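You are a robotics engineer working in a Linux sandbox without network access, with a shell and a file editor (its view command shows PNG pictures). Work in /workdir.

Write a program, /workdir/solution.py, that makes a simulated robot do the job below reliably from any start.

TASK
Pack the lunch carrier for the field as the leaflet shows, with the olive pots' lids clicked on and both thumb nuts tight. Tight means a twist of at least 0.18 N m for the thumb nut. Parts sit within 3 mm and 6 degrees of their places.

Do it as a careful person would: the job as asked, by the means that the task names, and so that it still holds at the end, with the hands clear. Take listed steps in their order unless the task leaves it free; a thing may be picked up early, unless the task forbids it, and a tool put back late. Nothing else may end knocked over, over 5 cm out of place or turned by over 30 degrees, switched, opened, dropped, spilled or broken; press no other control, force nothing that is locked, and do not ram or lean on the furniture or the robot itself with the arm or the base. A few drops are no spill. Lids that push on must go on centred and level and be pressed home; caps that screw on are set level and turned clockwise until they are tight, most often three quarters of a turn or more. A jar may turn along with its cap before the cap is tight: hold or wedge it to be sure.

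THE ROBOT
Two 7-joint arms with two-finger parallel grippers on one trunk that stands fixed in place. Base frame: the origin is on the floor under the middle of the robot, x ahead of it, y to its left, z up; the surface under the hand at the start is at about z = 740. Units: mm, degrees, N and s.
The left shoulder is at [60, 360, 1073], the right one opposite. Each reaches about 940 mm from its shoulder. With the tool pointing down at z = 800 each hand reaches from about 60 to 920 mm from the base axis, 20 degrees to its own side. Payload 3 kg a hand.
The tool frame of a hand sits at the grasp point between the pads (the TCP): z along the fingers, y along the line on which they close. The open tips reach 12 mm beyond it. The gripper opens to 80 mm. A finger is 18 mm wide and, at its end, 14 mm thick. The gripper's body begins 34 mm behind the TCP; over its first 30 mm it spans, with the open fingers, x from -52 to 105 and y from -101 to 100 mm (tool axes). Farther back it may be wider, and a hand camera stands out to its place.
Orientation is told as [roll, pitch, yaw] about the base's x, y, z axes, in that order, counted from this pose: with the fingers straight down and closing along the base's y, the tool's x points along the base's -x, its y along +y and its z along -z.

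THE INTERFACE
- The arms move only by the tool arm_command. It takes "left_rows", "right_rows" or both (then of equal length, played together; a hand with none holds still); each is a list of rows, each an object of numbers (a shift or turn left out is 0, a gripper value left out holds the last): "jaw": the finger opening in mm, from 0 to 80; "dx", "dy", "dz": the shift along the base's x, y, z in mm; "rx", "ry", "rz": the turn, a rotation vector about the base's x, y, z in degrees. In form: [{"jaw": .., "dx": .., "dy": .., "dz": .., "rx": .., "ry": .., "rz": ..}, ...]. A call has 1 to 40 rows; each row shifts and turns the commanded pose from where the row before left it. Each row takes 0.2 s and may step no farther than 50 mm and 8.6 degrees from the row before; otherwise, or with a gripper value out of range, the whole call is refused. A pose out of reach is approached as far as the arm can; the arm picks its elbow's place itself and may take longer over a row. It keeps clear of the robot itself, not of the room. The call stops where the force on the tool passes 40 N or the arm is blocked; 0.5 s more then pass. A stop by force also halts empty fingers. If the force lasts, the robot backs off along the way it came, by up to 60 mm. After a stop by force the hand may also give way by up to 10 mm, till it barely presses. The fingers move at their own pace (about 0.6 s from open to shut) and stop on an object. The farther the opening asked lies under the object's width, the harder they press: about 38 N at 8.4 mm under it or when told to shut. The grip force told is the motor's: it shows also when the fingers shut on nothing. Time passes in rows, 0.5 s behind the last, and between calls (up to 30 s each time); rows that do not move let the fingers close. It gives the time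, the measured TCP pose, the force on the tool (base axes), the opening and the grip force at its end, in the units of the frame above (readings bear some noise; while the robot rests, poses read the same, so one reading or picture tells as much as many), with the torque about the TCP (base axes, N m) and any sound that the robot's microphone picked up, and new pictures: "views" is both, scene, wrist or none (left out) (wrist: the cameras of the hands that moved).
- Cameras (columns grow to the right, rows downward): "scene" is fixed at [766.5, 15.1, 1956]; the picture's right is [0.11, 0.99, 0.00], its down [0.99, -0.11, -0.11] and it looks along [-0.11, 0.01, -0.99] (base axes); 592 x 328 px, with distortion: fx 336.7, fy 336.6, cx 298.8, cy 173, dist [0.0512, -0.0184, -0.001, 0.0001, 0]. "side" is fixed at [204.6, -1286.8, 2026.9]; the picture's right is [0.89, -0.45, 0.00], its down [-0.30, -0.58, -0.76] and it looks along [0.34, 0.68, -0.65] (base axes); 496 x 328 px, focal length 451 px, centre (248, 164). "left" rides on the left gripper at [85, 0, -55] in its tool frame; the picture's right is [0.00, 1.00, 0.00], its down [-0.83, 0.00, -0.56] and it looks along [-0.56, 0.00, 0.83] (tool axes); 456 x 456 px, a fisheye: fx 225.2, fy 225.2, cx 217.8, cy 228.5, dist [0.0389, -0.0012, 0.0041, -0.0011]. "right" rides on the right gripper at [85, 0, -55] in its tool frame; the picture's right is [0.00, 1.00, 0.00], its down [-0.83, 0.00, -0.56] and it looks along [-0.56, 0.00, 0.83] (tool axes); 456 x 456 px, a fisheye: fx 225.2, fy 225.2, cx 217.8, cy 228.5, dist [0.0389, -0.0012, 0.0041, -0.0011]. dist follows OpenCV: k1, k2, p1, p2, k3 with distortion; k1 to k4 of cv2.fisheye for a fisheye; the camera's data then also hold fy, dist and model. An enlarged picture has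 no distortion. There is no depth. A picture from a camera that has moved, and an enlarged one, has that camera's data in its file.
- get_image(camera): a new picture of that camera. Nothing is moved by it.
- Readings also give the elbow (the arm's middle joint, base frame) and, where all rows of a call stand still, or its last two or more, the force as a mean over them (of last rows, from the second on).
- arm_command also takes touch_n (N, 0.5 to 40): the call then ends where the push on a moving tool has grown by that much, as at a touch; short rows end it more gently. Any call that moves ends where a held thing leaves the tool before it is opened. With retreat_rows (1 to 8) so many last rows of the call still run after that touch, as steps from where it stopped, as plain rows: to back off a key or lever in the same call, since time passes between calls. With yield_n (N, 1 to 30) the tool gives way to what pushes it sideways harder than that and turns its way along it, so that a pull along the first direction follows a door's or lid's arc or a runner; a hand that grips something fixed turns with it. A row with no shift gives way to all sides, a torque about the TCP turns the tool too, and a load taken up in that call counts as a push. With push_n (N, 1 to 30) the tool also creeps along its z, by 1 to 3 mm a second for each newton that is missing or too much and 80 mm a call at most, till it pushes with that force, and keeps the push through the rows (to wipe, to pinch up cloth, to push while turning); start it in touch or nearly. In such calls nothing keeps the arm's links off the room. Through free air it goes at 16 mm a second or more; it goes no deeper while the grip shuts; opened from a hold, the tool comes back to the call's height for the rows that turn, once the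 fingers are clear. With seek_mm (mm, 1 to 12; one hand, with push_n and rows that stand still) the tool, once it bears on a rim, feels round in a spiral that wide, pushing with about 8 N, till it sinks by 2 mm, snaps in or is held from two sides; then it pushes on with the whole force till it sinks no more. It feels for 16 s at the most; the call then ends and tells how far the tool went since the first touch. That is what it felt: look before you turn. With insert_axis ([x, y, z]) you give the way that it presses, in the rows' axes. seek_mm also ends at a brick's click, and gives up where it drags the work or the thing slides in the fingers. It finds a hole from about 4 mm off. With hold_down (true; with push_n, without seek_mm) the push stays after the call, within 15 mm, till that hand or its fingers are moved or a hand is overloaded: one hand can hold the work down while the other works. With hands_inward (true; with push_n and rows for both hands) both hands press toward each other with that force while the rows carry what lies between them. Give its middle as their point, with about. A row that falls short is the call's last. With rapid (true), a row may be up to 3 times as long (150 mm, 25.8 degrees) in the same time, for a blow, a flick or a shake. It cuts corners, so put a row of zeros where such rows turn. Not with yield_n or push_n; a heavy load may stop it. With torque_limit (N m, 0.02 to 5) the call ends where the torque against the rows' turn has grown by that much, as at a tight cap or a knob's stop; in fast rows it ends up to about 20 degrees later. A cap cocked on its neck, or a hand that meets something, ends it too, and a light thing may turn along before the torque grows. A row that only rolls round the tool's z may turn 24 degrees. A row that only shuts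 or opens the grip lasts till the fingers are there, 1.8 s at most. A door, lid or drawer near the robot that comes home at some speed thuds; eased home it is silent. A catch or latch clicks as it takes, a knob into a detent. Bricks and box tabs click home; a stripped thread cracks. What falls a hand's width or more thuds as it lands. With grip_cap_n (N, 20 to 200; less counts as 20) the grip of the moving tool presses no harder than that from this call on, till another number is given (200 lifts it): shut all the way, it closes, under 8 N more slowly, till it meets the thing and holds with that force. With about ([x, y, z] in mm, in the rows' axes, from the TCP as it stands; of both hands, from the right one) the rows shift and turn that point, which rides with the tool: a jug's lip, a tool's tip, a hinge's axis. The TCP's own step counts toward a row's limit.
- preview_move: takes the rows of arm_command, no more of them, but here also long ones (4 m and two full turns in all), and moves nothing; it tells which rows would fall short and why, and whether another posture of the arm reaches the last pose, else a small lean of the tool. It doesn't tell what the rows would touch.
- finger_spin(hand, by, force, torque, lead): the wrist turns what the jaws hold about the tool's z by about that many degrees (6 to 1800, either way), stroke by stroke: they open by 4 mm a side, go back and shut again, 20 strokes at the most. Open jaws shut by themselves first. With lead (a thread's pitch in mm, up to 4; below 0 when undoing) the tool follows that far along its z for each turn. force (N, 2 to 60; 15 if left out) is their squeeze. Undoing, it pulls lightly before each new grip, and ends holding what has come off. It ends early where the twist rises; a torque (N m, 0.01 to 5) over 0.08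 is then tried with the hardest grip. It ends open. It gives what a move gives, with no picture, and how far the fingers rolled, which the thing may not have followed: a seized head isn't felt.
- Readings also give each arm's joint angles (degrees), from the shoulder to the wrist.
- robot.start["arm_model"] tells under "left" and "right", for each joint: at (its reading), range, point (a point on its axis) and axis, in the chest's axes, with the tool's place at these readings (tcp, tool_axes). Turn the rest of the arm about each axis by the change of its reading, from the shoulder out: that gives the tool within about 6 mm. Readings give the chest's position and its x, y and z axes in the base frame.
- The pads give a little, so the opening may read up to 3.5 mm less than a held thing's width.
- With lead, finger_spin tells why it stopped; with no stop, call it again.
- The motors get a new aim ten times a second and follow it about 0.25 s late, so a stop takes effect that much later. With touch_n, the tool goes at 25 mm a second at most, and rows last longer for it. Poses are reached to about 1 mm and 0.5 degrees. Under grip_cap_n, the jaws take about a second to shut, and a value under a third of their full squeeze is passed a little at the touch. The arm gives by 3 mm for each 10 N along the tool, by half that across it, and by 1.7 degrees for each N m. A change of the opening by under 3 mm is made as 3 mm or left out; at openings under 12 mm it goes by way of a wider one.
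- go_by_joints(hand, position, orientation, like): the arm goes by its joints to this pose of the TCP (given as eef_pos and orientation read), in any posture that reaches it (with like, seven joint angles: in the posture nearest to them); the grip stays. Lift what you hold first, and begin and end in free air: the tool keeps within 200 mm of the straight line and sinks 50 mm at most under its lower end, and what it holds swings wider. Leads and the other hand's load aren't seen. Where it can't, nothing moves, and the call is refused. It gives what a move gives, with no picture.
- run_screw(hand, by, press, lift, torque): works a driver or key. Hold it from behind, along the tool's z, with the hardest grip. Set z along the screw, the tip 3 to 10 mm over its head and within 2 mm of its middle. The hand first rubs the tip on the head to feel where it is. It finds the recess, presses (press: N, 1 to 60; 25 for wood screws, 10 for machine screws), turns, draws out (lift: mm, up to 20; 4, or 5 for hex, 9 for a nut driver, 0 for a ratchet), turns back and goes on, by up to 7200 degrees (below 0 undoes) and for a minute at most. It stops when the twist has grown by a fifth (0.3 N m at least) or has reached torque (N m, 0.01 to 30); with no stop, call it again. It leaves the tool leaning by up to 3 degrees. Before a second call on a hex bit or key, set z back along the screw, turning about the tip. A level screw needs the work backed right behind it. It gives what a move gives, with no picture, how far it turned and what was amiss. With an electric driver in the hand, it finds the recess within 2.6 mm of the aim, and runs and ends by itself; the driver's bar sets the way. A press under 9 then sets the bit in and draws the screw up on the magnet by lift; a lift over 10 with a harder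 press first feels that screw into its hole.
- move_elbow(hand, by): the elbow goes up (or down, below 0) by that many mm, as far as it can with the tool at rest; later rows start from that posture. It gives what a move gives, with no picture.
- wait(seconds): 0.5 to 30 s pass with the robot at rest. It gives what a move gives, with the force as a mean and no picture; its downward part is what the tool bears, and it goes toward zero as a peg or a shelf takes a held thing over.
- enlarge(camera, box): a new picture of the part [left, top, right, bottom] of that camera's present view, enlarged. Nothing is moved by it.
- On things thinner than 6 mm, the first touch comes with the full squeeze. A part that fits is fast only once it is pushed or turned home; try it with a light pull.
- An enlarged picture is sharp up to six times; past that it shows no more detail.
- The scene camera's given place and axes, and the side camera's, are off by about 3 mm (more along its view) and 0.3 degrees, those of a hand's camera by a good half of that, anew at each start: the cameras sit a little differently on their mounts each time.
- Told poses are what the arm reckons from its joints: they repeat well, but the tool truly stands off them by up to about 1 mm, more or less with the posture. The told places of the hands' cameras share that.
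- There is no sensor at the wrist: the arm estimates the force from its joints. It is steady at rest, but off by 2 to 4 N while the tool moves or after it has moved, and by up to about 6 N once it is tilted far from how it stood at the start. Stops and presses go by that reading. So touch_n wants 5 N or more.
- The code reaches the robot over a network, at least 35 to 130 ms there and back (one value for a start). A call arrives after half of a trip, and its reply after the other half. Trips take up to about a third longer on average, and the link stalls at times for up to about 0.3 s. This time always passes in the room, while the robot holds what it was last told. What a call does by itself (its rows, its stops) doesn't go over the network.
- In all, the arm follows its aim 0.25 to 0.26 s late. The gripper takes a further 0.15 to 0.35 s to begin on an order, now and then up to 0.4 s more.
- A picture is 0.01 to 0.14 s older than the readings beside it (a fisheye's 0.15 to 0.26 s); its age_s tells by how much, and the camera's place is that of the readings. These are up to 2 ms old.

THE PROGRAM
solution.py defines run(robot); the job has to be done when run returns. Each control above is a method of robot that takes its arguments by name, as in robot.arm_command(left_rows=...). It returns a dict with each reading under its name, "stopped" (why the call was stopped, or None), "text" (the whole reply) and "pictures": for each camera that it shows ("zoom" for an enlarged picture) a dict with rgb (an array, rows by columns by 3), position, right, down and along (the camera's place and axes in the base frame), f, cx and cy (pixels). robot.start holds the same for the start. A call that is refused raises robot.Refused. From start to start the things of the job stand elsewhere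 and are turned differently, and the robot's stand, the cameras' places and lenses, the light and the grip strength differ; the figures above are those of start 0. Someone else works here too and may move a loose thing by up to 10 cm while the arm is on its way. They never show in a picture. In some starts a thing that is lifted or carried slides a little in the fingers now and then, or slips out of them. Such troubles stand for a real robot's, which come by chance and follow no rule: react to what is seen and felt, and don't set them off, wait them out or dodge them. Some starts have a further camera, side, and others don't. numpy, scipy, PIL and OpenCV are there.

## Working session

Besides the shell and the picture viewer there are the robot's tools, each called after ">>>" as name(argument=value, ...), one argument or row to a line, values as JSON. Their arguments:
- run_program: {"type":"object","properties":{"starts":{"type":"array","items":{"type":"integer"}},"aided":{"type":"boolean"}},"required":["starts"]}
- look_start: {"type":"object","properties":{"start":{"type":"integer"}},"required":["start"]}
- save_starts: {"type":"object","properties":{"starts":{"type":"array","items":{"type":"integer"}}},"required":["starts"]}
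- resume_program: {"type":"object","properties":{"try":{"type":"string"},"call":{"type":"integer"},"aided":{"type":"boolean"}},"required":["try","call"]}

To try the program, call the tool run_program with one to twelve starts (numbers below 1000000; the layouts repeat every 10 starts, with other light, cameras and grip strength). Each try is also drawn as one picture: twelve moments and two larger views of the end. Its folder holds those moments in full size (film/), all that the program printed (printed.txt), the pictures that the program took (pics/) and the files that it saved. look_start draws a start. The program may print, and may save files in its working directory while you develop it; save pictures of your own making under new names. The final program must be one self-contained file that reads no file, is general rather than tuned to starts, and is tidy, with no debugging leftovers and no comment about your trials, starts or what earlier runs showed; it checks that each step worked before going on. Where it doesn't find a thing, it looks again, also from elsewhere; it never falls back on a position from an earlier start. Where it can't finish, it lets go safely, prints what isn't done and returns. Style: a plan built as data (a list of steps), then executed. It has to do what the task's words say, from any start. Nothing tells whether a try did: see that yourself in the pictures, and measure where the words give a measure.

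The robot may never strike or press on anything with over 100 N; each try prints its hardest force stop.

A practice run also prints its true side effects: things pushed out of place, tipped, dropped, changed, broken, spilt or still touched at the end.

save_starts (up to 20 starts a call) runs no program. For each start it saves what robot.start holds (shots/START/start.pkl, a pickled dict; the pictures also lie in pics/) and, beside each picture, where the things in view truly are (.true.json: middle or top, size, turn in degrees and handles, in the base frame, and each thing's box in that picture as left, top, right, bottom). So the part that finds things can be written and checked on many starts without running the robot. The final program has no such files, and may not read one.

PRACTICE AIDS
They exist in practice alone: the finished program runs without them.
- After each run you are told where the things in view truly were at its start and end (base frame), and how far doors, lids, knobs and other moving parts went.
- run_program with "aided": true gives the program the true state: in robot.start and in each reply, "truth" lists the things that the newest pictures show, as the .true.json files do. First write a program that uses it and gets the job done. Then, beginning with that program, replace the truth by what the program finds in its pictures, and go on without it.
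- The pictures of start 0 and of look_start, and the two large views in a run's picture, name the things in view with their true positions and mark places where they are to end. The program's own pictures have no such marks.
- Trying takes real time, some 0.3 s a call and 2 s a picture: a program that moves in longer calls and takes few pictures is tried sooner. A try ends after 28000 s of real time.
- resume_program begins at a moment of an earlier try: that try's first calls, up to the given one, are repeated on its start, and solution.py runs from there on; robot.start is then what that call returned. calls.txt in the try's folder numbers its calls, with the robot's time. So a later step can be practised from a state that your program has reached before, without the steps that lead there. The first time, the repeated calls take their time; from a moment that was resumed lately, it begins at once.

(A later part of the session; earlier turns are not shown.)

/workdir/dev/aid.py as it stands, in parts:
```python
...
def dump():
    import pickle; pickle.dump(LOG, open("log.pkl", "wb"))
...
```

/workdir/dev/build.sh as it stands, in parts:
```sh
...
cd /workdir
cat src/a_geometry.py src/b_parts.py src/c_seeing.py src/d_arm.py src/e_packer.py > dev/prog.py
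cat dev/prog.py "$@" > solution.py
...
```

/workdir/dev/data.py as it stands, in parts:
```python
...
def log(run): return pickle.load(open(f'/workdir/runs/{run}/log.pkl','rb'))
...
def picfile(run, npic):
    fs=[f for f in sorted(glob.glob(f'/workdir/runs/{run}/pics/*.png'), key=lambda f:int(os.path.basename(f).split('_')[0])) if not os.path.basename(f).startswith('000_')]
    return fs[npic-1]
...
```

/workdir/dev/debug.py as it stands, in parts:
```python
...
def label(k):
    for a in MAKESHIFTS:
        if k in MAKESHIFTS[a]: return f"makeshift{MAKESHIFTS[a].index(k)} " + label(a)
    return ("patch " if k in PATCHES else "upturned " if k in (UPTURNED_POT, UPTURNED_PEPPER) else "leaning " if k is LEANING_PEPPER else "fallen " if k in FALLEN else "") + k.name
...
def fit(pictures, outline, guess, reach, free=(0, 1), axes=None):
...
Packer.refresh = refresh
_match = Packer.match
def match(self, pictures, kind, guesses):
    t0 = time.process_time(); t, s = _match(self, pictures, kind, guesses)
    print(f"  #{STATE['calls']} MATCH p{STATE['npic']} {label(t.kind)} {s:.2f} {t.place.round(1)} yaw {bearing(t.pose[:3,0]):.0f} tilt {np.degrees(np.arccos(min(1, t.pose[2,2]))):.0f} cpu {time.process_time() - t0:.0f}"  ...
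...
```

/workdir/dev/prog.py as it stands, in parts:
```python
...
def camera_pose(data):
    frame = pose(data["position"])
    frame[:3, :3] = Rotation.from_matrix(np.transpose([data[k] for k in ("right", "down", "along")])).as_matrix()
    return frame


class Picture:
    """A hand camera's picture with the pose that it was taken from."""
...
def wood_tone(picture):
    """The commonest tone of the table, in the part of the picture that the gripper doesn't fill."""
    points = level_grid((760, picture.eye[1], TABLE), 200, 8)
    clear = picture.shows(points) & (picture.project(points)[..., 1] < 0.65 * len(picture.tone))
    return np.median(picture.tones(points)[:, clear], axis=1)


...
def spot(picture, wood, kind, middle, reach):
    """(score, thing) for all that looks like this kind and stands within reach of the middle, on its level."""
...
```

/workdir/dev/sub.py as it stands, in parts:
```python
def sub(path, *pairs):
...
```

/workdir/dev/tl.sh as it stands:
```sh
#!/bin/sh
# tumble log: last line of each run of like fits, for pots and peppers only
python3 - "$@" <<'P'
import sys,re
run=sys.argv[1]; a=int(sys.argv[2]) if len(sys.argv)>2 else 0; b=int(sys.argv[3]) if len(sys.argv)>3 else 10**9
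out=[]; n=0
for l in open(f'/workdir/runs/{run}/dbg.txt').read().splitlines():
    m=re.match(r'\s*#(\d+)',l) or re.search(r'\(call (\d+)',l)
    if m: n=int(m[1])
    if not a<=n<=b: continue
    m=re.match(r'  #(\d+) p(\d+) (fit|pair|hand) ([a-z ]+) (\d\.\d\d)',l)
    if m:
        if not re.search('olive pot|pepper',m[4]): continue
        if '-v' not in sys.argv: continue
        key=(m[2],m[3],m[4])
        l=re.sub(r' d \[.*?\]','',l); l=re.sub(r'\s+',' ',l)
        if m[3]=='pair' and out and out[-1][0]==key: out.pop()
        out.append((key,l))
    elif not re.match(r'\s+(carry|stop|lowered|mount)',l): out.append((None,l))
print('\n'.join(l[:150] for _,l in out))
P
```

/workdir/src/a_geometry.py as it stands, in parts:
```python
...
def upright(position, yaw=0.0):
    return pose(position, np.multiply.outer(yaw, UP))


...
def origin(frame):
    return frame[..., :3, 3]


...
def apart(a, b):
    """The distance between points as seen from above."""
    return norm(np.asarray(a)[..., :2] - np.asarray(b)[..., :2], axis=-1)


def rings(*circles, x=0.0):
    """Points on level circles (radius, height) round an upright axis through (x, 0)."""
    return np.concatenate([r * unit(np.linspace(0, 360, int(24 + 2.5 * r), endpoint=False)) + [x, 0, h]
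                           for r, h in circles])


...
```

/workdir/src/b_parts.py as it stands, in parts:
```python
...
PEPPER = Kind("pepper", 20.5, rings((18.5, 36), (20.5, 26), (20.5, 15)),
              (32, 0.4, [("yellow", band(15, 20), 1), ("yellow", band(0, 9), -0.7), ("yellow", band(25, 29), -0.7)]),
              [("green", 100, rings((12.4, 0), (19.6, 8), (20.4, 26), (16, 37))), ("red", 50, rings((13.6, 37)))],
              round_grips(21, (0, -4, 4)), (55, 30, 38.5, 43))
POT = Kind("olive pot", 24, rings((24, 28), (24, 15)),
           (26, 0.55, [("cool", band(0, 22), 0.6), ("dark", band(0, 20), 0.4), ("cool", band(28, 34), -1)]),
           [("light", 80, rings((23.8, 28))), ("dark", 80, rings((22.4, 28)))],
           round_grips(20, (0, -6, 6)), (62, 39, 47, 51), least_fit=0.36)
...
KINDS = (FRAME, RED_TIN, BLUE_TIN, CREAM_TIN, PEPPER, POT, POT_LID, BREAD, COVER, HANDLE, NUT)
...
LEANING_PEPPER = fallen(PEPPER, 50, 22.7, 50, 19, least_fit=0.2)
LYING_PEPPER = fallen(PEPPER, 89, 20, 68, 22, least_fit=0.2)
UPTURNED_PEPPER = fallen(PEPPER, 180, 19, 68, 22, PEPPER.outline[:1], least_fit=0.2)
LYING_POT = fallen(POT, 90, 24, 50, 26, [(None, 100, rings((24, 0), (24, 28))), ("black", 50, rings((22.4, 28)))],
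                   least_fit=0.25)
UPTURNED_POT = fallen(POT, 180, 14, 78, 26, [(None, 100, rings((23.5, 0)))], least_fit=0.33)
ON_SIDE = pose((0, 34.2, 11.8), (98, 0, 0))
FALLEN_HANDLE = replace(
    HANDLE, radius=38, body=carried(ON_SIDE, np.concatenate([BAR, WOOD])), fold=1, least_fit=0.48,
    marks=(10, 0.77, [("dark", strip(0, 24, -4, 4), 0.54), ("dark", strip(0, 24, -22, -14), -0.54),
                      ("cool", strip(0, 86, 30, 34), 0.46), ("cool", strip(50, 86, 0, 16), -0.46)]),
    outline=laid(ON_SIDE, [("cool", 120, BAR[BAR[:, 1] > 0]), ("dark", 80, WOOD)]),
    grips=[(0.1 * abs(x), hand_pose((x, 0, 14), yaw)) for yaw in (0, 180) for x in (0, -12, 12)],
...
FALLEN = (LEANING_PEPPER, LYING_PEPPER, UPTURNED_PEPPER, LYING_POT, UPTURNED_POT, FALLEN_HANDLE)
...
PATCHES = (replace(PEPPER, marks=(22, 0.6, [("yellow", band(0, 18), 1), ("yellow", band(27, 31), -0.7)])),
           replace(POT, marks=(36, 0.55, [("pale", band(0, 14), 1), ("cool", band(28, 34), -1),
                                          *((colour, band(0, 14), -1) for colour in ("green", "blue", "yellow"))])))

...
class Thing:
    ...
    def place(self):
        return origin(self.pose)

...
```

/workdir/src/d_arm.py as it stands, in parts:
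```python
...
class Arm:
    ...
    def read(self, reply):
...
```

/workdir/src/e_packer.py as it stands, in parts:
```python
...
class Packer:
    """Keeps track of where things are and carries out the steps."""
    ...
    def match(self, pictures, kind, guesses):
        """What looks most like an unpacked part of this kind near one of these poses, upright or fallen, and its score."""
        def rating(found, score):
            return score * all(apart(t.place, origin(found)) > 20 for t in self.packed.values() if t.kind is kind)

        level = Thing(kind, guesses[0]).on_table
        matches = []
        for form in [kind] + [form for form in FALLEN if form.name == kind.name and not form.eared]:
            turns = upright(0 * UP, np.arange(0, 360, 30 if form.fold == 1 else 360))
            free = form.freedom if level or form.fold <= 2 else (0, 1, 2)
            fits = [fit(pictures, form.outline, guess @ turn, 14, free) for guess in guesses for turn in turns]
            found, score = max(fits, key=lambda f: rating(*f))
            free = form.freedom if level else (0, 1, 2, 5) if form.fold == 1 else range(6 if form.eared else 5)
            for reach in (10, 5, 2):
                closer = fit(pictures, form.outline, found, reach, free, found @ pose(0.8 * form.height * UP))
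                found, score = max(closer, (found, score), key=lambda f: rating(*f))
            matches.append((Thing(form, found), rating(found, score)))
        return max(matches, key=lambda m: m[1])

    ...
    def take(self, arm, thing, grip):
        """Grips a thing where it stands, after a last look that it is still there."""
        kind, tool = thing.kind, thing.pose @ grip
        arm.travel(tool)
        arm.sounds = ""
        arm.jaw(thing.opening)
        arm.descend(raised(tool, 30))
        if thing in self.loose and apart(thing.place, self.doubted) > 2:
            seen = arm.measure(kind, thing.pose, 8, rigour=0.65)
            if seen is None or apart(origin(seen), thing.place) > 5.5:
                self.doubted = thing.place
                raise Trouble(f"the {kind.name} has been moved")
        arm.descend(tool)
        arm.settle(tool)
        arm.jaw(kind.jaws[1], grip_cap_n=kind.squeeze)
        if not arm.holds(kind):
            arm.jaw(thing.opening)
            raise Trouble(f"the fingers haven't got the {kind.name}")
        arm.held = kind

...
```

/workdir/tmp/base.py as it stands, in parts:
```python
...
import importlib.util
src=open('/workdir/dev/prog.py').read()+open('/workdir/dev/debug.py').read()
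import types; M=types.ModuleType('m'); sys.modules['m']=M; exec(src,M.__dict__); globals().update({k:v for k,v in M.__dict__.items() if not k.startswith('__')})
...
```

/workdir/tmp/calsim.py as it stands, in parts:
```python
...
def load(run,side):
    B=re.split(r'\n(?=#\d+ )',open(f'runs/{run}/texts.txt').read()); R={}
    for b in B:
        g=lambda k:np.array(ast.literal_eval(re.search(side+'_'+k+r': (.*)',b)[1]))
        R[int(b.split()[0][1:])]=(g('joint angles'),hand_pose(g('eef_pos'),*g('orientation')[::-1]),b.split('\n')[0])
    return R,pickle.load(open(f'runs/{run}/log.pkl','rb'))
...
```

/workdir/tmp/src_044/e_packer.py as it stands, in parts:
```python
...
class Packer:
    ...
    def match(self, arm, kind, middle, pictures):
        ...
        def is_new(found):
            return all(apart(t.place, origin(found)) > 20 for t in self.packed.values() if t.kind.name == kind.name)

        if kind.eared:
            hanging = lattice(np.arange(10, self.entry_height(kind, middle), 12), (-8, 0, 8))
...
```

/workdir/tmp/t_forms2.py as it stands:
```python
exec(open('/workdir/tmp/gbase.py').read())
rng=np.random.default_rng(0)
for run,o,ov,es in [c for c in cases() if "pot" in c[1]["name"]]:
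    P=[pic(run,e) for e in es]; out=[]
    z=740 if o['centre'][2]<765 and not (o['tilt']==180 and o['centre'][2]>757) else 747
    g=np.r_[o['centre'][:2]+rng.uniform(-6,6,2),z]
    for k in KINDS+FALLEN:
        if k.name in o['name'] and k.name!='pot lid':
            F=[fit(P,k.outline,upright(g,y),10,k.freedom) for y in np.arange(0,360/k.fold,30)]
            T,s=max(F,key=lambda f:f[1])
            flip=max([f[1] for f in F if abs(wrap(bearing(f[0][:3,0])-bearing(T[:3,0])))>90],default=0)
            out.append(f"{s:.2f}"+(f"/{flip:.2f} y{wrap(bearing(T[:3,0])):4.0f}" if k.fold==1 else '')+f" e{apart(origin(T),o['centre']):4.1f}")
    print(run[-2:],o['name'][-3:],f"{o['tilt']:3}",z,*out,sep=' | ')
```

>>> run_program(
  starts=[50,51,52,53,54,56,57,59],
  aided=true,
)

```text
start 50: the program ran to its end; ended at 805 s after 373 calls; force stops 0; side effects: none; picture: runs/050_start50/film.png
truly, at the start (base frame, mm): carrier frame middle [810.0, 20.0, 835.0], turned -90.0 degrees; red lunch tin middle [911.0, 245.0, 767.0], turned -75.0 degrees; stuffed pepper middle [596.0, 341.0, 759.0], turned -81.0 degrees; stuffed pepper middle [594.0, 273.0, 759.0], turned -66.0 degrees; stuffed pepper middle [615.0, 200.0, 759.0], turned -50.0 degrees; stuffed pepper middle [697.0, 73.0, 759.0], turned -11.0 degrees; blue lunch tin middle [819.0, -183.0, 767.0], turned -94.0 degrees; olive pot middle [623.0, -159.0, 754.0], turned -91.0 degrees; olive pot middle [705.0, -142.0, 754.0], turned -98.0 degrees; cream lunch tin middle [784.0, 453.0, 767.0], turned 1.0 degrees; sesame bread ring middle [639.0, -29.0, 752.0], turned -78.0 degrees; carrier lid middle [821.0, -373.0, 751.0], turned -99.0 degrees; carrier handle middle [741.0, 219.0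, 761.0], turned -64.0 degrees; olive pot lid middle [605.0, -294.0, 745.0], turned -93.0 degrees; olive pot lid middle [688.0, -289.0, 745.0], turned -112.0 degrees; thumb nut middle [607.0, -391.0, 746.0], turned -78.0 degrees
truly, at the end (base frame, mm): carrier frame middle [763.0, 3.0, 835.0], turned -87.0 degrees; red lunch tin middle [762.0, 3.0, 772.0], turned -87.0 degrees; stuffed pepper middle [596.0, 341.0, 759.0], turned -81.0 degrees; stuffed pepper middle [659.0, 138.0, 759.0], turned 70.0 degrees; stuffed pepper middle [786.0, 30.0, 771.0], turned -56.0 degrees; stuffed pepper middle [790.0, -21.0, 771.0], turned -18.0 degrees; blue lunch tin middle [819.0, -183.0, 767.0], turned -94.0 degrees; olive pot middle [623.0, -159.0, 754.0], turned -91.0 degrees; olive pot middle [705.0, -142.0, 754.0], turned -98.0 degrees; cream lunch tin middle [784.0, 453.0, 767.0], turned 1.0 degrees; sesame bread ring middle [639.0, -29.0, 752.0], turned -78.0 degrees; carrier lid middle [821.0, -373.0, 751.0], turned -99.0 degrees; carrier handle middle [741.0, 219.0, 761.0], turned -64.0 degrees; olive pot lid middle [605.0, -294.0, 745.0], turned -93.0 degrees; olive pot lid middle [688.0, -289.0, 745.0], turned -112.0 degrees; thumb nut middle [607.0, -391.0, 746.0], turned -78.0 degrees
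s in the way
put far left pepper: something is in the way
gave up on: put far left pepper
Not done: put far left pepper; put near right pepper; put near left pepper; put blue tin; put left pot; put ri
calls 373 real 693 clock 805.5

start 51: the program ran to its end; ended at 3415 s after 1451 calls; force stops 6, the hardest at 47 N; side effects: none; picture: runs/050_start51/film.png
truly, at the start (base frame, mm): carrier frame middle [792.0, 19.0, 835.0], turned -90.0 degrees; red lunch tin middle [891.0, 228.0, 767.0], turned -90.0 degrees; stuffed pepper middle [709.0, 301.0, 759.0], turned -55.0 degrees; stuffed pepper middle [635.0, 285.0, 759.0], turned -104.0 degrees; stuffed pepper middle [582.0, 211.0, 759.0], turned -40.0 degrees; stuffed pepper middle [634.0, 97.0, 759.0], turned -32.0 degrees; blue lunch tin middle [819.0, -190.0, 767.0], turned -90.0 degrees; olive pot middle [635.0, -177.0, 754.0], turned -87.0 degrees; olive pot middle [704.0, -181.0, 754.0], turned -94.0 degrees; cream lunch tin middle [806.0, 446.0, 767.0], turned 20.0 degrees; sesame bread ring middle [646.0, -71.0, 752.0], turned -86.0 degrees; carrier lid middle [854.0, -396.0, 751.0], turned -79.0 degrees; carrier handle middle [700.0, 140.0, 761.0], turned -90.0 degrees; olive pot lid middle [611.0, -271.0, 745.0], turned -55.0 degrees; olive pot lid middle [703.0, -259.0, 745.0], turned -94.0 degrees; thumb nut middle [607.0, -344.0, 746.0], turned -110.0 degrees
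truly, at the end (base frame, mm): carrier frame middle [766.0, 7.0, 835.0], turned -91.0 degrees; red lunch tin middle [767.0, 8.0, 772.0], turned -91.0 degrees; stuffed pepper middle [795.0, 33.0, 771.0], turned -76.0 degrees; stuffed pepper middle [740.0, -18.0, 771.0], turned -130.0 degrees; stuffed pepper middle [741.0, 34.0, 771.0], turned -122.0 degrees; stuffed pepper middle [792.0, -18.0, 771.0], turned -69.0 degrees; blue lunch tin middle [767.0, 8.0, 822.0], turned -91.0 degrees; olive pot middle [769.0, 40.0, 816.0], turned -85.0 degrees; olive pot middle [660.0, -345.0, 764.0], turned 100.0 degrees; cream lunch tin middle [806.0, 446.0, 767.0], turned 20.0 degrees; sesame bread ring middle [660.0, -343.0, 752.0], turned -81.0 degrees; carrier lid middle [854.0, -396.0, 751.0], turned -79.0 degrees; carrier handle middle [663.0, 29.0, 761.0], turned -141.0 degrees; olive pot lid middle [581.0, -308.0, 745.0], turned -90.0 degrees; olive pot lid middle [739.0, -310.0, 745.0], turned -55.0 degrees; thumb nut middle [594.0, -358.0, 746.0], turned -137.0 degrees
s limit at 40 N (the readings are
put right pot: something is in the way
put right pot: something is in the way
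put right pot: something is in the way
gave up on: put right pot
Not done: put right pot
calls 1451 real 3108 clock 3414.9

start 52: the program ran to its end; ended at 1445 s after 595 calls; force stops 0; side effects: none; picture: runs/050_start52/film.png
truly, at the start (base frame, mm): carrier frame middle [810.0, 20.0, 835.0], turned -90.0 degrees; red lunch tin middle [852.0, 233.0, 767.0], turned -81.0 degrees; stuffed pepper middle [609.0, 353.0, 759.0], turned -105.0 degrees; stuffed pepper middle [620.0, 273.0, 759.0], turned -85.0 degrees; stuffed pepper middle [611.0, 205.0, 759.0], turned -53.0 degrees; stuffed pepper middle [591.0, 97.0, 759.0], turned -62.0 degrees; blue lunch tin middle [821.0, -187.0, 767.0], turned -95.0 degrees; olive pot middle [598.0, -140.0, 754.0], turned -92.0 degrees; olive pot middle [667.0, -187.0, 754.0], turned -102.0 degrees; cream lunch tin middle [800.0, 452.0, 767.0], turned 24.0 degrees; sesame bread ring middle [618.0, -17.0, 752.0], turned -77.0 degrees; carrier lid middle [832.0, -388.0, 751.0], turned -102.0 degrees; carrier handle middle [710.0, 165.0, 761.0], turned -95.0 degrees; olive pot lid middle [585.0, -273.0, 745.0], turned -94.0 degrees; olive pot lid middle [667.0, -280.0, 745.0], turned -76.0 degrees; thumb nut middle [614.0, -369.0, 746.0], turned -107.0 degrees
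truly, at the end (base frame, mm): carrier frame middle [763.0, 1.0, 835.0], turned -89.0 degrees; red lunch tin middle [762.0, 1.0, 772.0], turned -89.0 degrees; stuffed pepper middle [609.0, 353.0, 759.0], turned -105.0 degrees; stuffed pepper middle [786.0, 28.0, 771.0], turned 136.0 degrees; stuffed pepper middle [788.0, -25.0, 771.0], turned -46.0 degrees; stuffed pepper middle [613.0, -20.0, 760.0], turned -82.0 degrees; blue lunch tin middle [821.0, -187.0, 767.0], turned -95.0 degrees; olive pot middle [598.0, -140.0, 754.0], turned -92.0 degrees; olive pot middle [667.0, -187.0, 754.0], turned -102.0 degrees; cream lunch tin middle [800.0, 452.0, 767.0], turned 24.0 degrees; sesame bread ring middle [617.0, -19.0, 752.0], turned -76.0 degrees; carrier lid middle [832.0, -388.0, 751.0], turned -102.0 degrees; carrier handle middle [710.0, 165.0, 761.0], turned -95.0 degrees; olive pot lid middle [585.0, -273.0, 745.0], turned -94.0 degrees; olive pot lid middle [667.0, -280.0, 745.0], turned -76.0 degrees; thumb nut middle [614.0, -369.0, 746.0], turned -107.0 degrees
epper has been moved
put near right pepper: the pepper has been moved
gave up on: put near right pepper
Not done: put near right pepper; put near left pepper; put blue tin; put left pot; put right pot
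calls 595 real 1257 clock 1445.3

start 53: the program ran to its end; ended at 2706 s after 1060 calls; force stops 0; side effects: none; picture: runs/050_start53/film.png
truly, at the start (base frame, mm): carrier frame middle [810.0, 20.0, 835.0], turned -90.0 degrees; red lunch tin middle [816.0, 222.0, 767.0], turned -88.0 degrees; stuffed pepper middle [666.0, 391.0, 759.0], turned -69.0 degrees; stuffed pepper middle [604.0, 282.0, 759.0], turned -31.0 degrees; stuffed pepper middle [696.0, 285.0, 759.0], turned -55.0 degrees; stuffed pepper middle [610.0, 135.0, 759.0], turned -61.0 degrees; blue lunch tin middle [819.0, -182.0, 767.0], turned -88.0 degrees; olive pot middle [620.0, -208.0, 754.0], turned -96.0 degrees; olive pot middle [697.0, -189.0, 754.0], turned -96.0 degrees; cream lunch tin middle [815.0, 455.0, 767.0], turned 8.0 degrees; sesame bread ring middle [658.0, -61.0, 752.0], turned -60.0 degrees; carrier lid middle [838.0, -392.0, 751.0], turned -87.0 degrees; carrier handle middle [683.0, 135.0, 761.0], turned -95.0 degrees; olive pot lid middle [603.0, -310.0, 745.0], turned -98.0 degrees; olive pot lid middle [684.0, -292.0, 745.0], turned -83.0 degrees; thumb nut middle [637.0, -426.0, 746.0], turned -122.0 degrees
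truly, at the end (base frame, mm): carrier frame middle [763.0, 1.0, 835.0], turned -92.0 degrees; red lunch tin middle [764.0, 2.0, 772.0], turned -92.0 degrees; stuffed pepper middle [666.0, 391.0, 759.0], turned -69.0 degrees; stuffed pepper middle [789.0, -26.0, 771.0], turned -52.0 degrees; stuffed pepper middle [742.0, -29.0, 775.0], turned 1.0 degrees; stuffed pepper middle [791.0, 27.0, 771.0], turned -101.0 degrees; blue lunch tin middle [819.0, -182.0, 767.0], turned -88.0 degrees; olive pot middle [619.0, -209.0, 754.0], turned -96.0 degrees; olive pot middle [697.0, -189.0, 754.0], turned -96.0 degrees; cream lunch tin middle [815.0, 455.0, 767.0], turned 8.0 degrees; sesame bread ring middle [566.0, 190.0, 752.0], turned 35.0 degrees; carrier lid middle [838.0, -392.0, 751.0], turned -87.0 degrees; carrier handle middle [691.0, 101.0, 761.0], turned -99.0 degrees; olive pot lid middle [603.0, -310.0, 745.0], turned -98.0 degrees; olive pot lid middle [684.0, -292.0, 745.0], turned -83.0 degrees; thumb nut middle [637.0, -426.0, 746.0], turned -122.0 degrees
ar right pepper: the pepper has been moved
put near right pepper: INJ
gave up on: put near right pepper
Not done: put near right pepper; put near left pepper; put blue tin; put left pot; put right pot
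calls 1060 real 2314 clock 2706.2

start 54: the program ran to its end; ended at 722 s after 320 calls; force stops 0; side effects: lc pepper3 on the floor; picture: runs/050_start54/film.png
truly, at the start (base frame, mm): carrier frame middle [811.0, 20.0, 835.0], turned -92.0 degrees; red lunch tin middle [803.0, 230.0, 767.0], turned -89.0 degrees; stuffed pepper middle [644.0, 360.0, 759.0], turned -63.0 degrees; stuffed pepper middle [606.0, 291.0, 759.0], turned -78.0 degrees; stuffed pepper middle [624.0, 222.0, 759.0], turned -23.0 degrees; stuffed pepper middle [606.0, 144.0, 759.0], turned -30.0 degrees; blue lunch tin middle [819.0, -191.0, 767.0], turned -88.0 degrees; olive pot middle [601.0, -173.0, 754.0], turned -62.0 degrees; olive pot middle [700.0, -204.0, 754.0], turned -83.0 degrees; cream lunch tin middle [797.0, 435.0, 767.0], turned -16.0 degrees; sesame bread ring middle [654.0, -45.0, 752.0], turned -117.0 degrees; carrier lid middle [819.0, -373.0, 751.0], turned -88.0 degrees; carrier handle middle [687.0, 176.0, 761.0], turned -93.0 degrees; olive pot lid middle [592.0, -314.0, 745.0], turned -94.0 degrees; olive pot lid middle [703.0, -291.0, 745.0], turned -93.0 degrees; thumb nut middle [715.0, -421.0, 746.0], turned -88.0 degrees
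truly, at the end (base frame, mm): carrier frame middle [762.0, 2.0, 835.0], turned -91.0 degrees; red lunch tin middle [762.0, 1.0, 772.0], turned -91.0 degrees; stuffed pepper middle [644.0, 360.0, 759.0], turned -63.0 degrees; stuffed pepper middle [606.0, 291.0, 759.0], turned -78.0 degrees; stuffed pepper middle [789.0, -25.0, 771.0], turned -38.0 degrees; stuffed pepper middle [331.0, -113.0, 20.0], turned 12.0 degrees; blue lunch tin middle [819.0, -191.0, 767.0], turned -88.0 degrees; olive pot middle [601.0, -173.0, 754.0], turned -62.0 degrees; olive pot middle [700.0, -204.0, 754.0], turned -83.0 degrees; cream lunch tin middle [797.0, 435.0, 767.0], turned -16.0 degrees; sesame bread ring middle [664.0, -78.0, 752.0], turned -110.0 degrees; carrier lid middle [819.0, -373.0, 751.0], turned -88.0 degrees; carrier handle middle [687.0, 176.0, 761.0], turned -93.0 degrees; olive pot lid middle [592.0, -314.0, 745.0], turned -94.0 degrees; olive pot lid middle [709.0, -295.0, 745.0], turned -94.0 degrees; thumb nut middle [715.0, -421.0, 746.0], turned -88.0 degrees
he held thing left the tool; the commanded pose is now th
gave up on: put far left pepper
Not done: put far left pepper; put near right pepper; put near left pepper; put blue tin; put left pot; put ri
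calls 320 real 601 clock 721.6

start 56: the program ran to its end; ended at 615 s after 307 calls; force stops 0; side effects: none; picture: runs/050_start56/film.png
truly, at the start (base frame, mm): carrier frame middle [810.0, 20.0, 835.0], turned -90.0 degrees; red lunch tin middle [823.0, 232.0, 767.0], turned -88.0 degrees; stuffed pepper middle [689.0, 281.0, 759.0], turned -82.0 degrees; stuffed pepper middle [598.0, 270.0, 759.0], turned -71.0 degrees; stuffed pepper middle [592.0, 199.0, 759.0], turned -43.0 degrees; stuffed pepper middle [601.0, 98.0, 759.0], turned -9.0 degrees; blue lunch tin middle [851.0, -192.0, 767.0], turned -89.0 degrees; olive pot middle [604.0, -209.0, 754.0], turned -86.0 degrees; olive pot middle [700.0, -206.0, 754.0], turned -87.0 degrees; cream lunch tin middle [859.0, 417.0, 767.0], turned 3.0 degrees; sesame bread ring middle [634.0, -65.0, 752.0], turned -72.0 degrees; carrier lid middle [824.0, -415.0, 751.0], turned -99.0 degrees; carrier handle middle [699.0, 127.0, 761.0], turned -78.0 degrees; olive pot lid middle [615.0, -280.0, 745.0], turned -90.0 degrees; olive pot lid middle [704.0, -290.0, 745.0], turned -83.0 degrees; thumb nut middle [696.0, -414.0, 746.0], turned -97.0 degrees
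truly, at the end (base frame, mm): carrier frame middle [762.0, 2.0, 835.0], turned -88.0 degrees; red lunch tin middle [761.0, 2.0, 772.0], turned -88.0 degrees; stuffed pepper middle [656.0, 131.0, 759.0], turned -122.0 degrees; stuffed pepper middle [598.0, 270.0, 759.0], turned -71.0 degrees; stuffed pepper middle [787.0, 28.0, 771.0], turned -52.0 degrees; stuffed pepper middle [788.0, -23.0, 771.0], turned -12.0 degrees; blue lunch tin middle [851.0, -192.0, 767.0], turned -89.0 degrees; olive pot middle [604.0, -209.0, 754.0], turned -86.0 degrees; olive pot middle [700.0, -206.0, 754.0], turned -87.0 degrees; cream lunch tin middle [859.0, 417.0, 767.0], turned 3.0 degrees; sesame bread ring middle [620.0, -110.0, 752.0], turned -111.0 degrees; carrier lid middle [824.0, -415.0, 751.0], turned -99.0 degrees; carrier handle middle [658.0, -29.0, 761.0], turned -72.0 degrees; olive pot lid middle [615.0, -280.0, 745.0], turned -90.0 degrees; olive pot lid middle [704.0, -290.0, 745.0], turned -83.0 degrees; thumb nut middle [696.0, -414.0, 746.0], turned -97.0 degrees
s in the way
put far left pepper: something is in the way
gave up on: put far left pepper
Not done: put far left pepper; put near right pepper; put near left pepper; put blue tin; put left pot; put ri
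calls 307 real 528 clock 614.8

start 57: the program ran to its end; ended at 524 s after 236 calls; force stops 0; side effects: none; picture: runs/050_start57/film.png
truly, at the start (base frame, mm): carrier frame middle [810.0, 20.0, 835.0], turned -90.0 degrees; red lunch tin middle [826.0, 219.0, 767.0], turned -89.0 degrees; stuffed pepper middle [625.0, 384.0, 759.0], turned -108.0 degrees; stuffed pepper middle [616.0, 295.0, 759.0], turned -65.0 degrees; stuffed pepper middle [632.0, 211.0, 759.0], turned -38.0 degrees; stuffed pepper middle [588.0, 98.0, 759.0], turned -7.0 degrees; blue lunch tin middle [830.0, -180.0, 767.0], turned -90.0 degrees; olive pot middle [626.0, -202.0, 754.0], turned -94.0 degrees; olive pot middle [700.0, -191.0, 754.0], turned -84.0 degrees; cream lunch tin middle [836.0, 402.0, 767.0], turned -6.0 degrees; sesame bread ring middle [617.0, -82.0, 752.0], turned -108.0 degrees; carrier lid middle [819.0, -391.0, 751.0], turned -98.0 degrees; carrier handle middle [700.0, 151.0, 761.0], turned -89.0 degrees; olive pot lid middle [620.0, -291.0, 745.0], turned -92.0 degrees; olive pot lid middle [700.0, -280.0, 745.0], turned -90.0 degrees; thumb nut middle [654.0, -414.0, 746.0], turned -87.0 degrees
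truly, at the end (base frame, mm): carrier frame middle [762.0, 1.0, 835.0], turned -89.0 degrees; red lunch tin middle [761.0, 1.0, 772.0], turned -89.0 degrees; stuffed pepper middle [625.0, 384.0, 759.0], turned -108.0 degrees; stuffed pepper middle [616.0, 295.0, 759.0], turned -65.0 degrees; stuffed pepper middle [632.0, 211.0, 759.0], turned -38.0 degrees; stuffed pepper middle [608.0, -5.0, 760.0], turned -83.0 degrees; blue lunch tin middle [830.0, -180.0, 767.0], turned -90.0 degrees; olive pot middle [626.0, -202.0, 754.0], turned -94.0 degrees; olive pot middle [700.0, -191.0, 754.0], turned -84.0 degrees; cream lunch tin middle [836.0, 402.0, 767.0], turned -6.0 degrees; sesame bread ring middle [617.0, -83.0, 752.0], turned -108.0 degrees; carrier lid middle [819.0, -391.0, 751.0], turned -98.0 degrees; carrier handle middle [700.0, 151.0, 761.0], turned -89.0 degrees; olive pot lid middle [620.0, -291.0, 745.0], turned -92.0 degrees; olive pot lid middle [700.0, -280.0, 745.0], turned -90.0 degrees; thumb nut middle [654.0, -414.0, 746.0], turned -87.0 degrees
in the way
put far right pepper: something is in the way
gave up on: put far right pepper
Not done: put far right pepper; put far left pepper; put near right pepper; put near left pepper; put blue tin
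calls 236 real 443 clock 523.9

start 59: the program ran to its end; ended at 624 s after 310 calls; force stops 0; side effects: none; picture: runs/050_start59/film.png
truly, at the start (base frame, mm): carrier frame middle [824.0, 20.0, 835.0], turned -91.0 degrees; red lunch tin middle [830.0, 220.0, 767.0], turned -90.0 degrees; stuffed pepper middle [616.0, 360.0, 759.0], turned -78.0 degrees; stuffed pepper middle [586.0, 289.0, 759.0], turned -58.0 degrees; stuffed pepper middle [587.0, 206.0, 759.0], turned -29.0 degrees; stuffed pepper middle [592.0, 106.0, 759.0], turned -55.0 degrees; blue lunch tin middle [823.0, -191.0, 767.0], turned -92.0 degrees; olive pot middle [594.0, -184.0, 754.0], turned -66.0 degrees; olive pot middle [687.0, -193.0, 754.0], turned -96.0 degrees; cream lunch tin middle [847.0, 437.0, 767.0], turned 34.0 degrees; sesame bread ring middle [661.0, -37.0, 752.0], turned -75.0 degrees; carrier lid middle [842.0, -400.0, 751.0], turned -83.0 degrees; carrier handle middle [694.0, 163.0, 761.0], turned -77.0 degrees; olive pot lid middle [600.0, -293.0, 745.0], turned -57.0 degrees; olive pot lid middle [692.0, -267.0, 745.0], turned -93.0 degrees; thumb nut middle [645.0, -375.0, 746.0], turned -105.0 degrees
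truly, at the end (base frame, mm): carrier frame middle [779.0, 7.0, 835.0], turned -92.0 degrees; red lunch tin middle [780.0, 7.0, 772.0], turned -92.0 degrees; stuffed pepper middle [616.0, 360.0, 759.0], turned -78.0 degrees; stuffed pepper middle [643.0, -143.0, 760.0], turned 176.0 degrees; stuffed pepper middle [561.0, 324.0, 760.0], turned 29.0 degrees; stuffed pepper middle [801.0, -28.0, 771.0], turned -63.0 degrees; blue lunch tin middle [823.0, -191.0, 767.0], turned -92.0 degrees; olive pot middle [594.0, -184.0, 754.0], turned -66.0 degrees; olive pot middle [687.0, -193.0, 754.0], turned -96.0 degrees; cream lunch tin middle [847.0, 437.0, 767.0], turned 34.0 degrees; sesame bread ring middle [680.0, -60.0, 752.0], turned -124.0 degrees; carrier lid middle [842.0, -400.0, 751.0], turned -83.0 degrees; carrier handle middle [697.0, 164.0, 761.0], turned -78.0 degrees; olive pot lid middle [600.0, -293.0, 745.0], turned -57.0 degrees; olive pot lid middle [692.0, -267.0, 745.0], turned -93.0 degrees; thumb nut middle [645.0, -375.0, 746.0], turned -105.0 degrees
been moved
put far right pepper: something is in the way
gave up on: put far right pepper
Not done: put far right pepper; put far left pepper; put near right pepper; put near left pepper; put blue tin
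calls 310 real 579 clock 624.2
```

```bash
cd /workdir; for n in 50 56 57; do echo "--- $n"; dev/tl.sh 050_start$n 130 | awk '/INJECT/{f=1} f' | grep -v "^Not done\|^gave" | cut -c1-135 | tail -22; done
```

```text
--- 50
  #211 MATCH p71 upturned pepper 0.19 [ 688.3 -280.4  740. ] yaw 0 tilt 0 cpu 5 | err [0.3 8.6 0. ] yaw -112.0 tilt 0
  #213 new [('patch pepper', 686, -291)] gone [('patch pepper', 659, -365)]
  #217 new [('patch pepper', 602, -296), ('patch pepper', 682, -290)] gone []
  #219 new [('patch pepper', 603, -378)] gone []
  #236 MATCH p82 upturned pepper 0.19 [ 611.4 -292.9  740. ] yaw 0 tilt 0 cpu 5 | err [6.4 1.1 0. ] yaw -93.0 tilt 0
  #238 new [('patch pepper', 600, -293)] gone []
  #246 MATCH p87 upturned pepper 0.19 [ 604.2 -285.3  740. ] yaw 0 tilt 0 cpu 5 | err [-0.8  8.7  0. ] yaw -93.0 tilt 0
  #248 new [('patch pepper', 605, -297)] gone [('patch pepper', 603, -378)]
  #260 MATCH p94 upturned pepper 0.20 [ 680.8 -287.   740. ] yaw 0 tilt 0 cpu 5 | err [-7.2  2.   0. ] yaw -112.0 tilt 0
  #266 new [('patch pepper', 608, -292), ('patch pepper', 688, -288)] gone [('upturned pepper', 681, -287)]
  #274 MATCH p100 upturned pepper 0.19 [ 695.2 -288.1  740. ] yaw 0 tilt 0 cpu 5 | err [7.2 0.9 0. ] yaw -112.0 tilt 0
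  #276 new [('patch pepper', 685, -287)] gone [('patch pepper', 608, -292)]
  #284 MATCH p105 upturned pepper 0.20 [ 680.6 -287.   740. ] yaw 0 tilt 0 cpu 5 | err [-7.4  2.   0. ] yaw -112.0 tilt 0
  grip pepper [([-127.0, 15.0, 0.0], 3.8), ([-110.0, 15.0, 0.0], 37.1)]
put far left pepper: something is in the way
  grip pepper [([-60.0, 15.0, 0.0], 9.1)]
  #313 new [('patch pepper', 606, -294)] gone []
  #331 MATCH p117 upturned pepper 0.20 [ 597.2 -292.1  740. ] yaw 0 tilt 0 cpu 5 | err [-7.8  1.9  0. ] yaw -93.0 tilt 0
  #350 MATCH p125 pepper 0.55 [658.9 137.7 740. ] yaw 0 tilt 0 cpu 5 | err [-0.1 -0.3  0. ] yaw -16.0 tilt 0
  grip pepper [([-127.0, 15.0, 0.0], 3.8), ([-145.0, 15.0, 0.0], 9.2)]
put far left pepper: something is in the way
  grip pepper [([-60.0, 15.0, 0.0], 9.2)]
--- 56
put far left pepper: INJ
  #162 new [] gone [('thumb nut', 638, -343), ('thumb nut', 698, -414)]
  #164 new [('patch pepper', 634, -338)] gone [('bread', 633, -65)]
  #172 new [] gone [('patch pepper', 634, -338), ('pot lid', 705, -290), ('pot lid', 617, -280)]
  #174 new [('patch pepper', 610, -284), ('patch pepper', 694, -294)] gone []
  #176 new [('patch pepper', 611, -285), ('patch pepper', 697, -295)] gone []
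  #194 MATCH p63 upturned pepper 0.21 [ 607.3 -280.4  740. ] yaw 0 tilt 0 cpu 5 | err [-7.7 -0.4  0. ] yaw -90.0 tilt 0
  #196 new [('patch pepper', 620, -279), ('patch pepper', 692, -409)] gone [('upturned pepper', 607, -280)]
  #204 MATCH p68 upturned pepper 0.21 [ 703.9 -297.5  740. ] yaw 0 tilt 0 cpu 5 | err [-0.1 -7.5  0. ] yaw -83.0 tilt 0
  grip pepper [([-128.0, 15.0, 0.0], 3.8), ([-110.0, 15.0, 0.0], 24.3)]
put far left pepper: something is in the way
  grip pepper [([-120.0, 15.0, 0.0], 9.9)]
  #236 new [('patch pepper', 610, 266)] gone [('pepper', 598, 269)]
  #244 MATCH p78 pepper 0.52 [788.9 191.3 740. ] yaw 0 tilt 0 cpu 5 | err [-0.1 -0.7  0. ] yaw -92.0 tilt 0
  grip pepper [([52.0, -15.0, 0.0], 3.8), ([60.0, -15.0, 0.0], 12.5)]
put far left pepper: something is in the way
  grip pepper [([-65.0, -15.0, -0.0], 16.3)]
  #268 new [('pepper', 598, 270)] gone [('patch pepper', 610, 266)]
  #281 MATCH p87 pepper 0.54 [657.1 130.7 740. ] yaw 0 tilt 0 cpu 5 | err [ 0.1 -0.3  0. ] yaw 142.0 tilt 0
  grip pepper [([-128.0, 15.0, -0.0], 3.8), ([-150.0, 15.0, 0.0], 9.6)]
put far left pepper: something is in the way
  grip pepper [([-55.0, 15.0, 0.0], 11.4)]
--- 57
```

```bash
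cd /workdir; for n in 57 52 53; do echo "--- $n"; dev/tl.sh 050_start$n 100 | grep -v "^Not done\|^gave\|upturned pepper 0.[12]\| new " | cut -c1-135 | tail -17; done
```

```text
--- 57
== put far right pepper (call 108)
  grip pepper [([-43.0, -15.0, -0.0], 5.8), ([-40.0, -15.0, -0.0], 24.3)]
  INJECT pepper 5 14 [618.  20. 842.] [([608.0, -5.0, 760.0], 89)]
put far right pepper: INJ
  #152 MATCH p49 fallen pepper 0.35 [609.8  -4.5 740. ] yaw -178 tilt 0 cpu 5 | err [1.8 0.5 6. ] yaw -83.0 tilt 89
  #180 MATCH p62 fallen pepper 0.35 [609.8  -4.1 740. ] yaw -178 tilt 0 cpu 5 | err [1.8 0.9 6. ] yaw -83.0 tilt 89
  grip fallen pepper [([2.0, -23.0, 0.0], 61.0)]
put far right pepper: something is in the way
  #202 MATCH p69 fallen pepper 0.35 [609.7  -3.9 740. ] yaw -179 tilt 0 cpu 5 | err [1.7 1.1 6. ] yaw -83.0 tilt 89
  grip fallen pepper [([1.0, -23.0, 0.0], 60.9)]
put far right pepper: something is in the way
  #224 MATCH p76 fallen pepper 0.35 [609.7  -4.  740. ] yaw -179 tilt 0 cpu 5 | err [1.7 1.  6. ] yaw -83.0 tilt 89
  grip fallen pepper [([1.0, -23.0, 0.0], 61.0)]
put far right pepper: something is in the way
--- 52
  INJECT pepper 19 19 [784.  23. 862.] [([787.0, 27.0, 771.0], 0), ([613.0, -20.0, 760.0], 89)]
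put far left pepper: INJ
  #390 MATCH p151 upturned pepper 0.59 [783.2  25.1 755.5] yaw -89 tilt 10 cpu 88 | err [-3.8 -1.9  3.5] yaw -99.0 tilt 0
  #398 MATCH p155 upturned pepper 0.56 [788.6  27.4 753.1] yaw -89 tilt 5 cpu 5 | err [1.6 0.4 1.1] yaw -99.0 tilt 0
  grip makeshift0 pepper [([57.0, -9.0, -3.0], 5.3)]
  grip makeshift0 pepper [([-45.0, -5.0, 0.0], 10.1)]
  #428 MATCH p161 pepper 0.54 [696.6 345.4 740. ] yaw 0 tilt 0 cpu 5 | err [-0.4 -0.6  0. ] yaw 161.0 tilt 0
  grip pepper [([-129.0, 15.0, -0.0], 3.8), ([-105.0, 15.0, 0.0], 24.3)]
== put near right pepper (call 450)
  grip upturned pepper [([55.0, -23.0, -0.0], 41.4)]
put near right pepper: the pepper has been moved
  grip upturned pepper [([55.0, -23.0, -0.0], 9.7)]
put near right pepper: the pepper has been moved
  grip upturned pepper [([55.0, -23.0, -0.0], 23.3)]
put near right pepper: the pepper has been moved
  grip upturned pepper [([40.0, -23.0, 0.0], 9.7)]
put near right pepper: the pepper has been moved
--- 53
put near right pepper: the pepper has been moved
  #920 MATCH p365 fallen pepper 0.36 [ 642.7 -148.9  740. ] yaw -106 tilt 0 cpu 5 | err [-0.3  1.1  4. ] yaw 173.0 tilt 89
  #933 MATCH p371 fallen pepper 0.35 [ 643.3 -147.9  740. ] yaw -107 tilt 0 cpu 5 | err [0.3 2.1 4. ] yaw 173.0 tilt 89
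  grip makeshift0 pepper [([-87.0, -0.0, 0.0], 10.8)]
put near right pepper: the pepper has been moved
  #951 MATCH p378 fallen pepper 0.36 [ 643.4 -147.9  740. ] yaw -107 tilt 0 cpu 5 | err [0.4 2.1 4. ] yaw 173.0 tilt 89
  grip makeshift0 pepper [([-87.0, -0.0, 0.0], 9.9)]
  grip makeshift0 pepper [([-50.0, -0.0, 0.0], 22.4)]
  grip upturned pepper [([50.0, -23.0, -0.0], 9.7)]
put near right pepper: the pepper has been moved
  #1018 MATCH p399 fallen pepper 0.39 [635.2 319.2 740. ] yaw -68 tilt 0 cpu 5 | err [-0.8  1.2  4. ] yaw -149.0 tilt 89
  grip fallen pepper [([-68.0, 45.0, 0.0], 20.7)]
  grip fallen pepper [([0.0, -23.0, 0.0], 18.9)]
  #1046 MATCH p405 pepper 0.55 [629.4 320.4 740. ] yaw 0 tilt 0 cpu 5 | err [-0.6  0.4  0. ] yaw -8.0 tilt 0
  grip pepper [([49.0, 15.0, 0.0], 0.8), ([75.0, 15.0, 0.0], 24.7)]
  INJECT pepper 20 21 [718. -21. 922.] [([742.0, -29.0, 775.0], 56)]
put near right pepper: INJ
```

```bash
cd /workdir/dev; python3 - <<'E'
from sub import sub
sub('b_parts.py',('68, 22, PEPPER.outline[:1], least','68, 22, least'))
sub('e_packer.py',('if thing in self.loose and apart(thing.place, self.doubted) > 2:','if thing in self.loose and kind in KINDS and apart(thing.place, self.doubted) > 2:'))
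E
cd /workdir; for n in 51 59; do echo "--- $n"; dev/tl.sh 050_start$n 100 | grep -v "^Not done\|^gave\|upturned pepper 0.[12]\| new \|grip pepper\|grip olive" | cut -c1-125 | tail -$((n==51?34:8)); done
```

```text
--- 51
  #1039 MATCH p343 fallen olive pot 0.47 [668.8 -50.3 740. ] yaw 139 tilt 0 cpu 5 | err [ 3.8 -2.3 -0. ] yaw -102.0 tilt 0
  #1049 MATCH p348 patch olive pot 0.16 [615.6 -18.4 740. ] yaw 0 tilt 0 cpu 6
  #1059 MATCH p353 upturned olive pot 0.14 [611.8 -12.5 740. ] yaw 0 tilt 0 cpu 6
  #1080 MATCH p362 fallen olive pot 0.43 [668.8 -50.3 740. ] yaw -41 tilt 0 cpu 6 | err [ 3.8 -2.3  0. ] yaw -102.0 tilt 0
  #1090 MATCH p367 patch olive pot 0.16 [616.3 -17.7 740. ] yaw 0 tilt 0 cpu 5
  #1121 MATCH p381 fallen olive pot 0.47 [668.7 -50.2 740. ] yaw 139 tilt 0 cpu 6 | err [ 3.7 -2.2  0. ] yaw -102.0 tilt 0
  #1131 MATCH p386 fallen olive pot 0.13 [614.8 -16.3 740. ] yaw 131 tilt 0 cpu 6
  #1141 MATCH p391 patch olive pot 0.13 [618.6 -25.8 740. ] yaw 0 tilt 0 cpu 5
  #1175 MATCH p405 upturned olive pot 0.45 [771.7  37.7 786.1] yaw -87 tilt 11 cpu 91
  #1184 MATCH p409 upturned olive pot 0.40 [772.9  41.3 780.5] yaw -87 tilt 5 cpu 6
  #1200 MATCH p417 olive pot 0.81 [647.9 115.7 740. ] yaw 0 tilt 0 cpu 6 | err [ 1.9 -1.3  0. ] yaw -158.0 tilt 0
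== put right pot (call 1224)
  #1234 MATCH p425 fallen olive pot 0.46 [668.8 -50.3 740. ] yaw 139 tilt 0 cpu 6 | err [ 3.8 -2.3 -0. ] yaw -102.0 tilt 0
  #1245 MATCH p430 patch olive pot 0.17 [614.8 -17.2 740. ] yaw 0 tilt 0 cpu 6
  #1266 MATCH p440 fallen olive pot 0.46 [668.6 -50.3 740. ] yaw 139 tilt 0 cpu 6 | err [ 3.6 -2.3 -0. ] yaw -102.0 tilt 0
  #1278 MATCH p446 fallen olive pot 0.45 [668.7 -50.4 740. ] yaw 139 tilt 0 cpu 6 | err [ 3.7 -2.4 -0. ] yaw -102.0 tilt 0
  grip makeshift0 fallen olive pot [([49.0, -15.0, -0.0], 9.0)]
  grip makeshift0 fallen olive pot [([90.0, -15.0, 0.0], 99.0)]
  #1306 MATCH p452 fallen olive pot 0.44 [ 660.7 -345.9  740. ] yaw -170 tilt 0 cpu 6 | err [ 2.7 -1.9 -0. ] yaw -81.0 tilt 0
  grip fallen olive pot [([10.0, -17.0, 0.0], 21.8)]
put right pot: stopped in row 1 (right hand): the force on the tool passed its limit at 40 N (the readings are from after the
  #1339 MATCH p464 fallen olive pot 0.46 [ 660.8 -347.2  740. ] yaw -170 tilt 0 cpu 6 | err [ 1.8 -3.2  0. ] yaw -81.0 tilt 0
  #1364 MATCH p475 fallen olive pot 0.47 [ 660.9 -347.1  740. ] yaw -170 tilt 0 cpu 6 | err [ 1.9 -3.1 -0. ] yaw -81.0 tilt 0
  #1374 MATCH p480 fallen olive pot 0.13 [616.9 -14.6 740. ] yaw 130 tilt 0 cpu 6
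  #1384 MATCH p485 fallen olive pot 0.12 [616.2 -14.5 740. ] yaw -50 tilt 0 cpu 6
  #1396 MATCH p491 fallen olive pot 0.45 [ 660.7 -347.1  740. ] yaw -170 tilt 0 cpu 6 | err [ 1.7 -3.1  0. ] yaw -81.0 tilt 0
  grip fallen olive pot [([10.0, -17.0, -0.0], 99.0)]
put right pot: something is in the way
  #1418 MATCH p498 fallen olive pot 0.46 [ 660.7 -347.1  740. ] yaw -170 tilt 0 cpu 6 | err [ 1.7 -3.1  0. ] yaw -81.0 tilt 0
  grip fallen olive pot [([10.0, -17.0, 0.0], 99.0)]
put right pot: something is in the way
  #1440 MATCH p505 fallen olive pot 0.45 [ 660.7 -347.2  740. ] yaw -170 tilt 0 cpu 6 | err [ 0.7 -3.2 -0. ] yaw -81.0 tilt 0
  grip fallen olive pot [([10.0, -17.0, 0.0], 99.0)]
put right pot: something is in the way
--- 59
put far right pepper: something is in the way
  #223 MATCH p75 fallen pepper 0.36 [ 642.2 -142.3  740. ] yaw -118 tilt 0 cpu 5 | err [ 0.2 -0.3  4. ] yaw -37.0 tilt 89
  grip makeshift0 pepper [([-93.0, -0.0, 0.0], 11.0)]
  grip makeshift0 pepper [([-45.0, -0.0, 0.0], 12.0)]
  grip upturned pepper [([50.0, -23.0, -0.0], 55.9)]
put far right pepper: the pepper has been moved
    heard: thud
put far right pepper: something is in the way
```

```bash
cd /workdir/dev; python3 - <<'E'
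from sub import sub
sub('b_parts.py',('[(None, 100, rings((23.5, 0)))], least_fit=0.33','[(shade, 50, rings((23.3, 0))) for shade in ("light", "cool", None)], least_fit=0.3'),
 ('("green", "blue", "yellow"))','("green", "blue", "yellow", "crust"))'))
sub('e_packer.py',('if t.kind is kind)\n\n        level','if t.kind.name == kind.name)\n\n        level'),
 ('[kind] + [form for form in FALLEN if form.name == kind.name and not form.eared]','[form for form in KINDS + FALLEN if form.name == kind.name and form is not FALLEN_HANDLE]'))
sub('/workdir/dev/debug.py',('''    t0 = time.process_time(); t, s = _match''','''    MATCHES.append(dict(npic=STATE["npic"], n=STATE["calls"], name=label(kind), guesses=np.array(guesses), truth=STATE["reply"].get("truth"), pics=[dict(npic=STATE["npic"] - len(pictures) + 1 + i, camera=p.camera, data={k: v for k, v in p.data.items() if k != "rgb"}) for i, p in enumerate(pictures)]))
    pickle.dump(MATCHES, open("matches.pkl", "wb"))
    t0 = time.process_time(); t, s = _match'''),('_match = Packer.match','_match = Packer.match; MATCHES = []'))
E
cd /workdir; dev/build.sh >/dev/null; python3 tmp/t_forms2.py; python3 - <<'E'
exec(open('/workdir/tmp/gbase.py').read())
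import json
run='050_start51'; L={e['npic']:e for e in log(run)}
e=L[409]; M=inv(camera_pose(e['data']))@e['camera']
def ld(n):
    f=picfile(run,n); d=json.load(open(f[:-4]+'.json')); d['rgb']=cv2.imread(f)[...,::-1].copy(); return Picture(d,camera_pose(d)@M)
P=[ld(n) for n in range(406,410)]
for k in (UPTURNED_POT,POT): print(k.name,max(fit(P,k.outline,upright((772,40,z)),8,(0,1,2))[1] for z in (775,781,786)))
n=0
for e in L.values():
    if e['data'].get('model')=='fisheye' and 330<e['npic']<440 and apart(origin(e['camera']),(665,-48))<150:
        p=ld(e['npic']); print([(round(float(s),2),t.place[:2].round().tolist()) for s,t in spot(p,wood_tone(p),PATCHES[1],np.array([665,-48,740.]),70)],end=' '); n+=1
        if n>8: break
E
```

```text
41 | pot | 180 | 740 | 0.28 e 1.4 | 0.16/0.14 y  36 e 5.0 | 0.46 e 0.9
42 | pot |  17 | 747 | 0.41 e 3.6 | 0.23/0.21 y  -8 e 0.4 | 0.24 e 2.7
43 | pot | 180 | 747 | 0.22 e 9.4 | 0.24/0.19 y -81 e 5.5 | 0.40 e 0.9
47 | pot | 180 | 740 | 0.29 e 1.3 | 0.13/0.13 y -88 e 6.9 | 0.48 e 0.9
48 | pot |  90 | 740 | 0.14 e14.7 | 0.37/0.29 y  43 e 0.2 | 0.18 e 1.3
49 | pot |  90 | 740 | 0.10 e12.1 | 0.39/0.33 y  64 e 0.8 | 0.16 e 0.5
olive pot 0.26010872993424744
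olive pot 0.24512065659915266
[(0.85, [609.0, -20.0]), (0.98, [669.0, -36.0])] [(0.81, [613.0, -14.0]), (0.98, [667.0, -44.0])] [(0.8, [605.0, -22.0]), (0.97, [667.0, -56.0])] [(0.78, [601.0, -20.0]), (0.92, [665.0, -58.0])] [(0.86, [601.0, -20.0]), (0.67, [631.0, 6.0]), (0.97, [669.0, -38.0])] [(0.81, [613.0, -14.0]), (0.98, [667.0, -46.0])] [(0.74, [609.0, -18.0]), (0.97, [665.0, -54.0])] [(0.91, [667.0, -56.0])] [(0.76, [627.0, 2.0]), (0.89, [671.0, -42.0])] 
```

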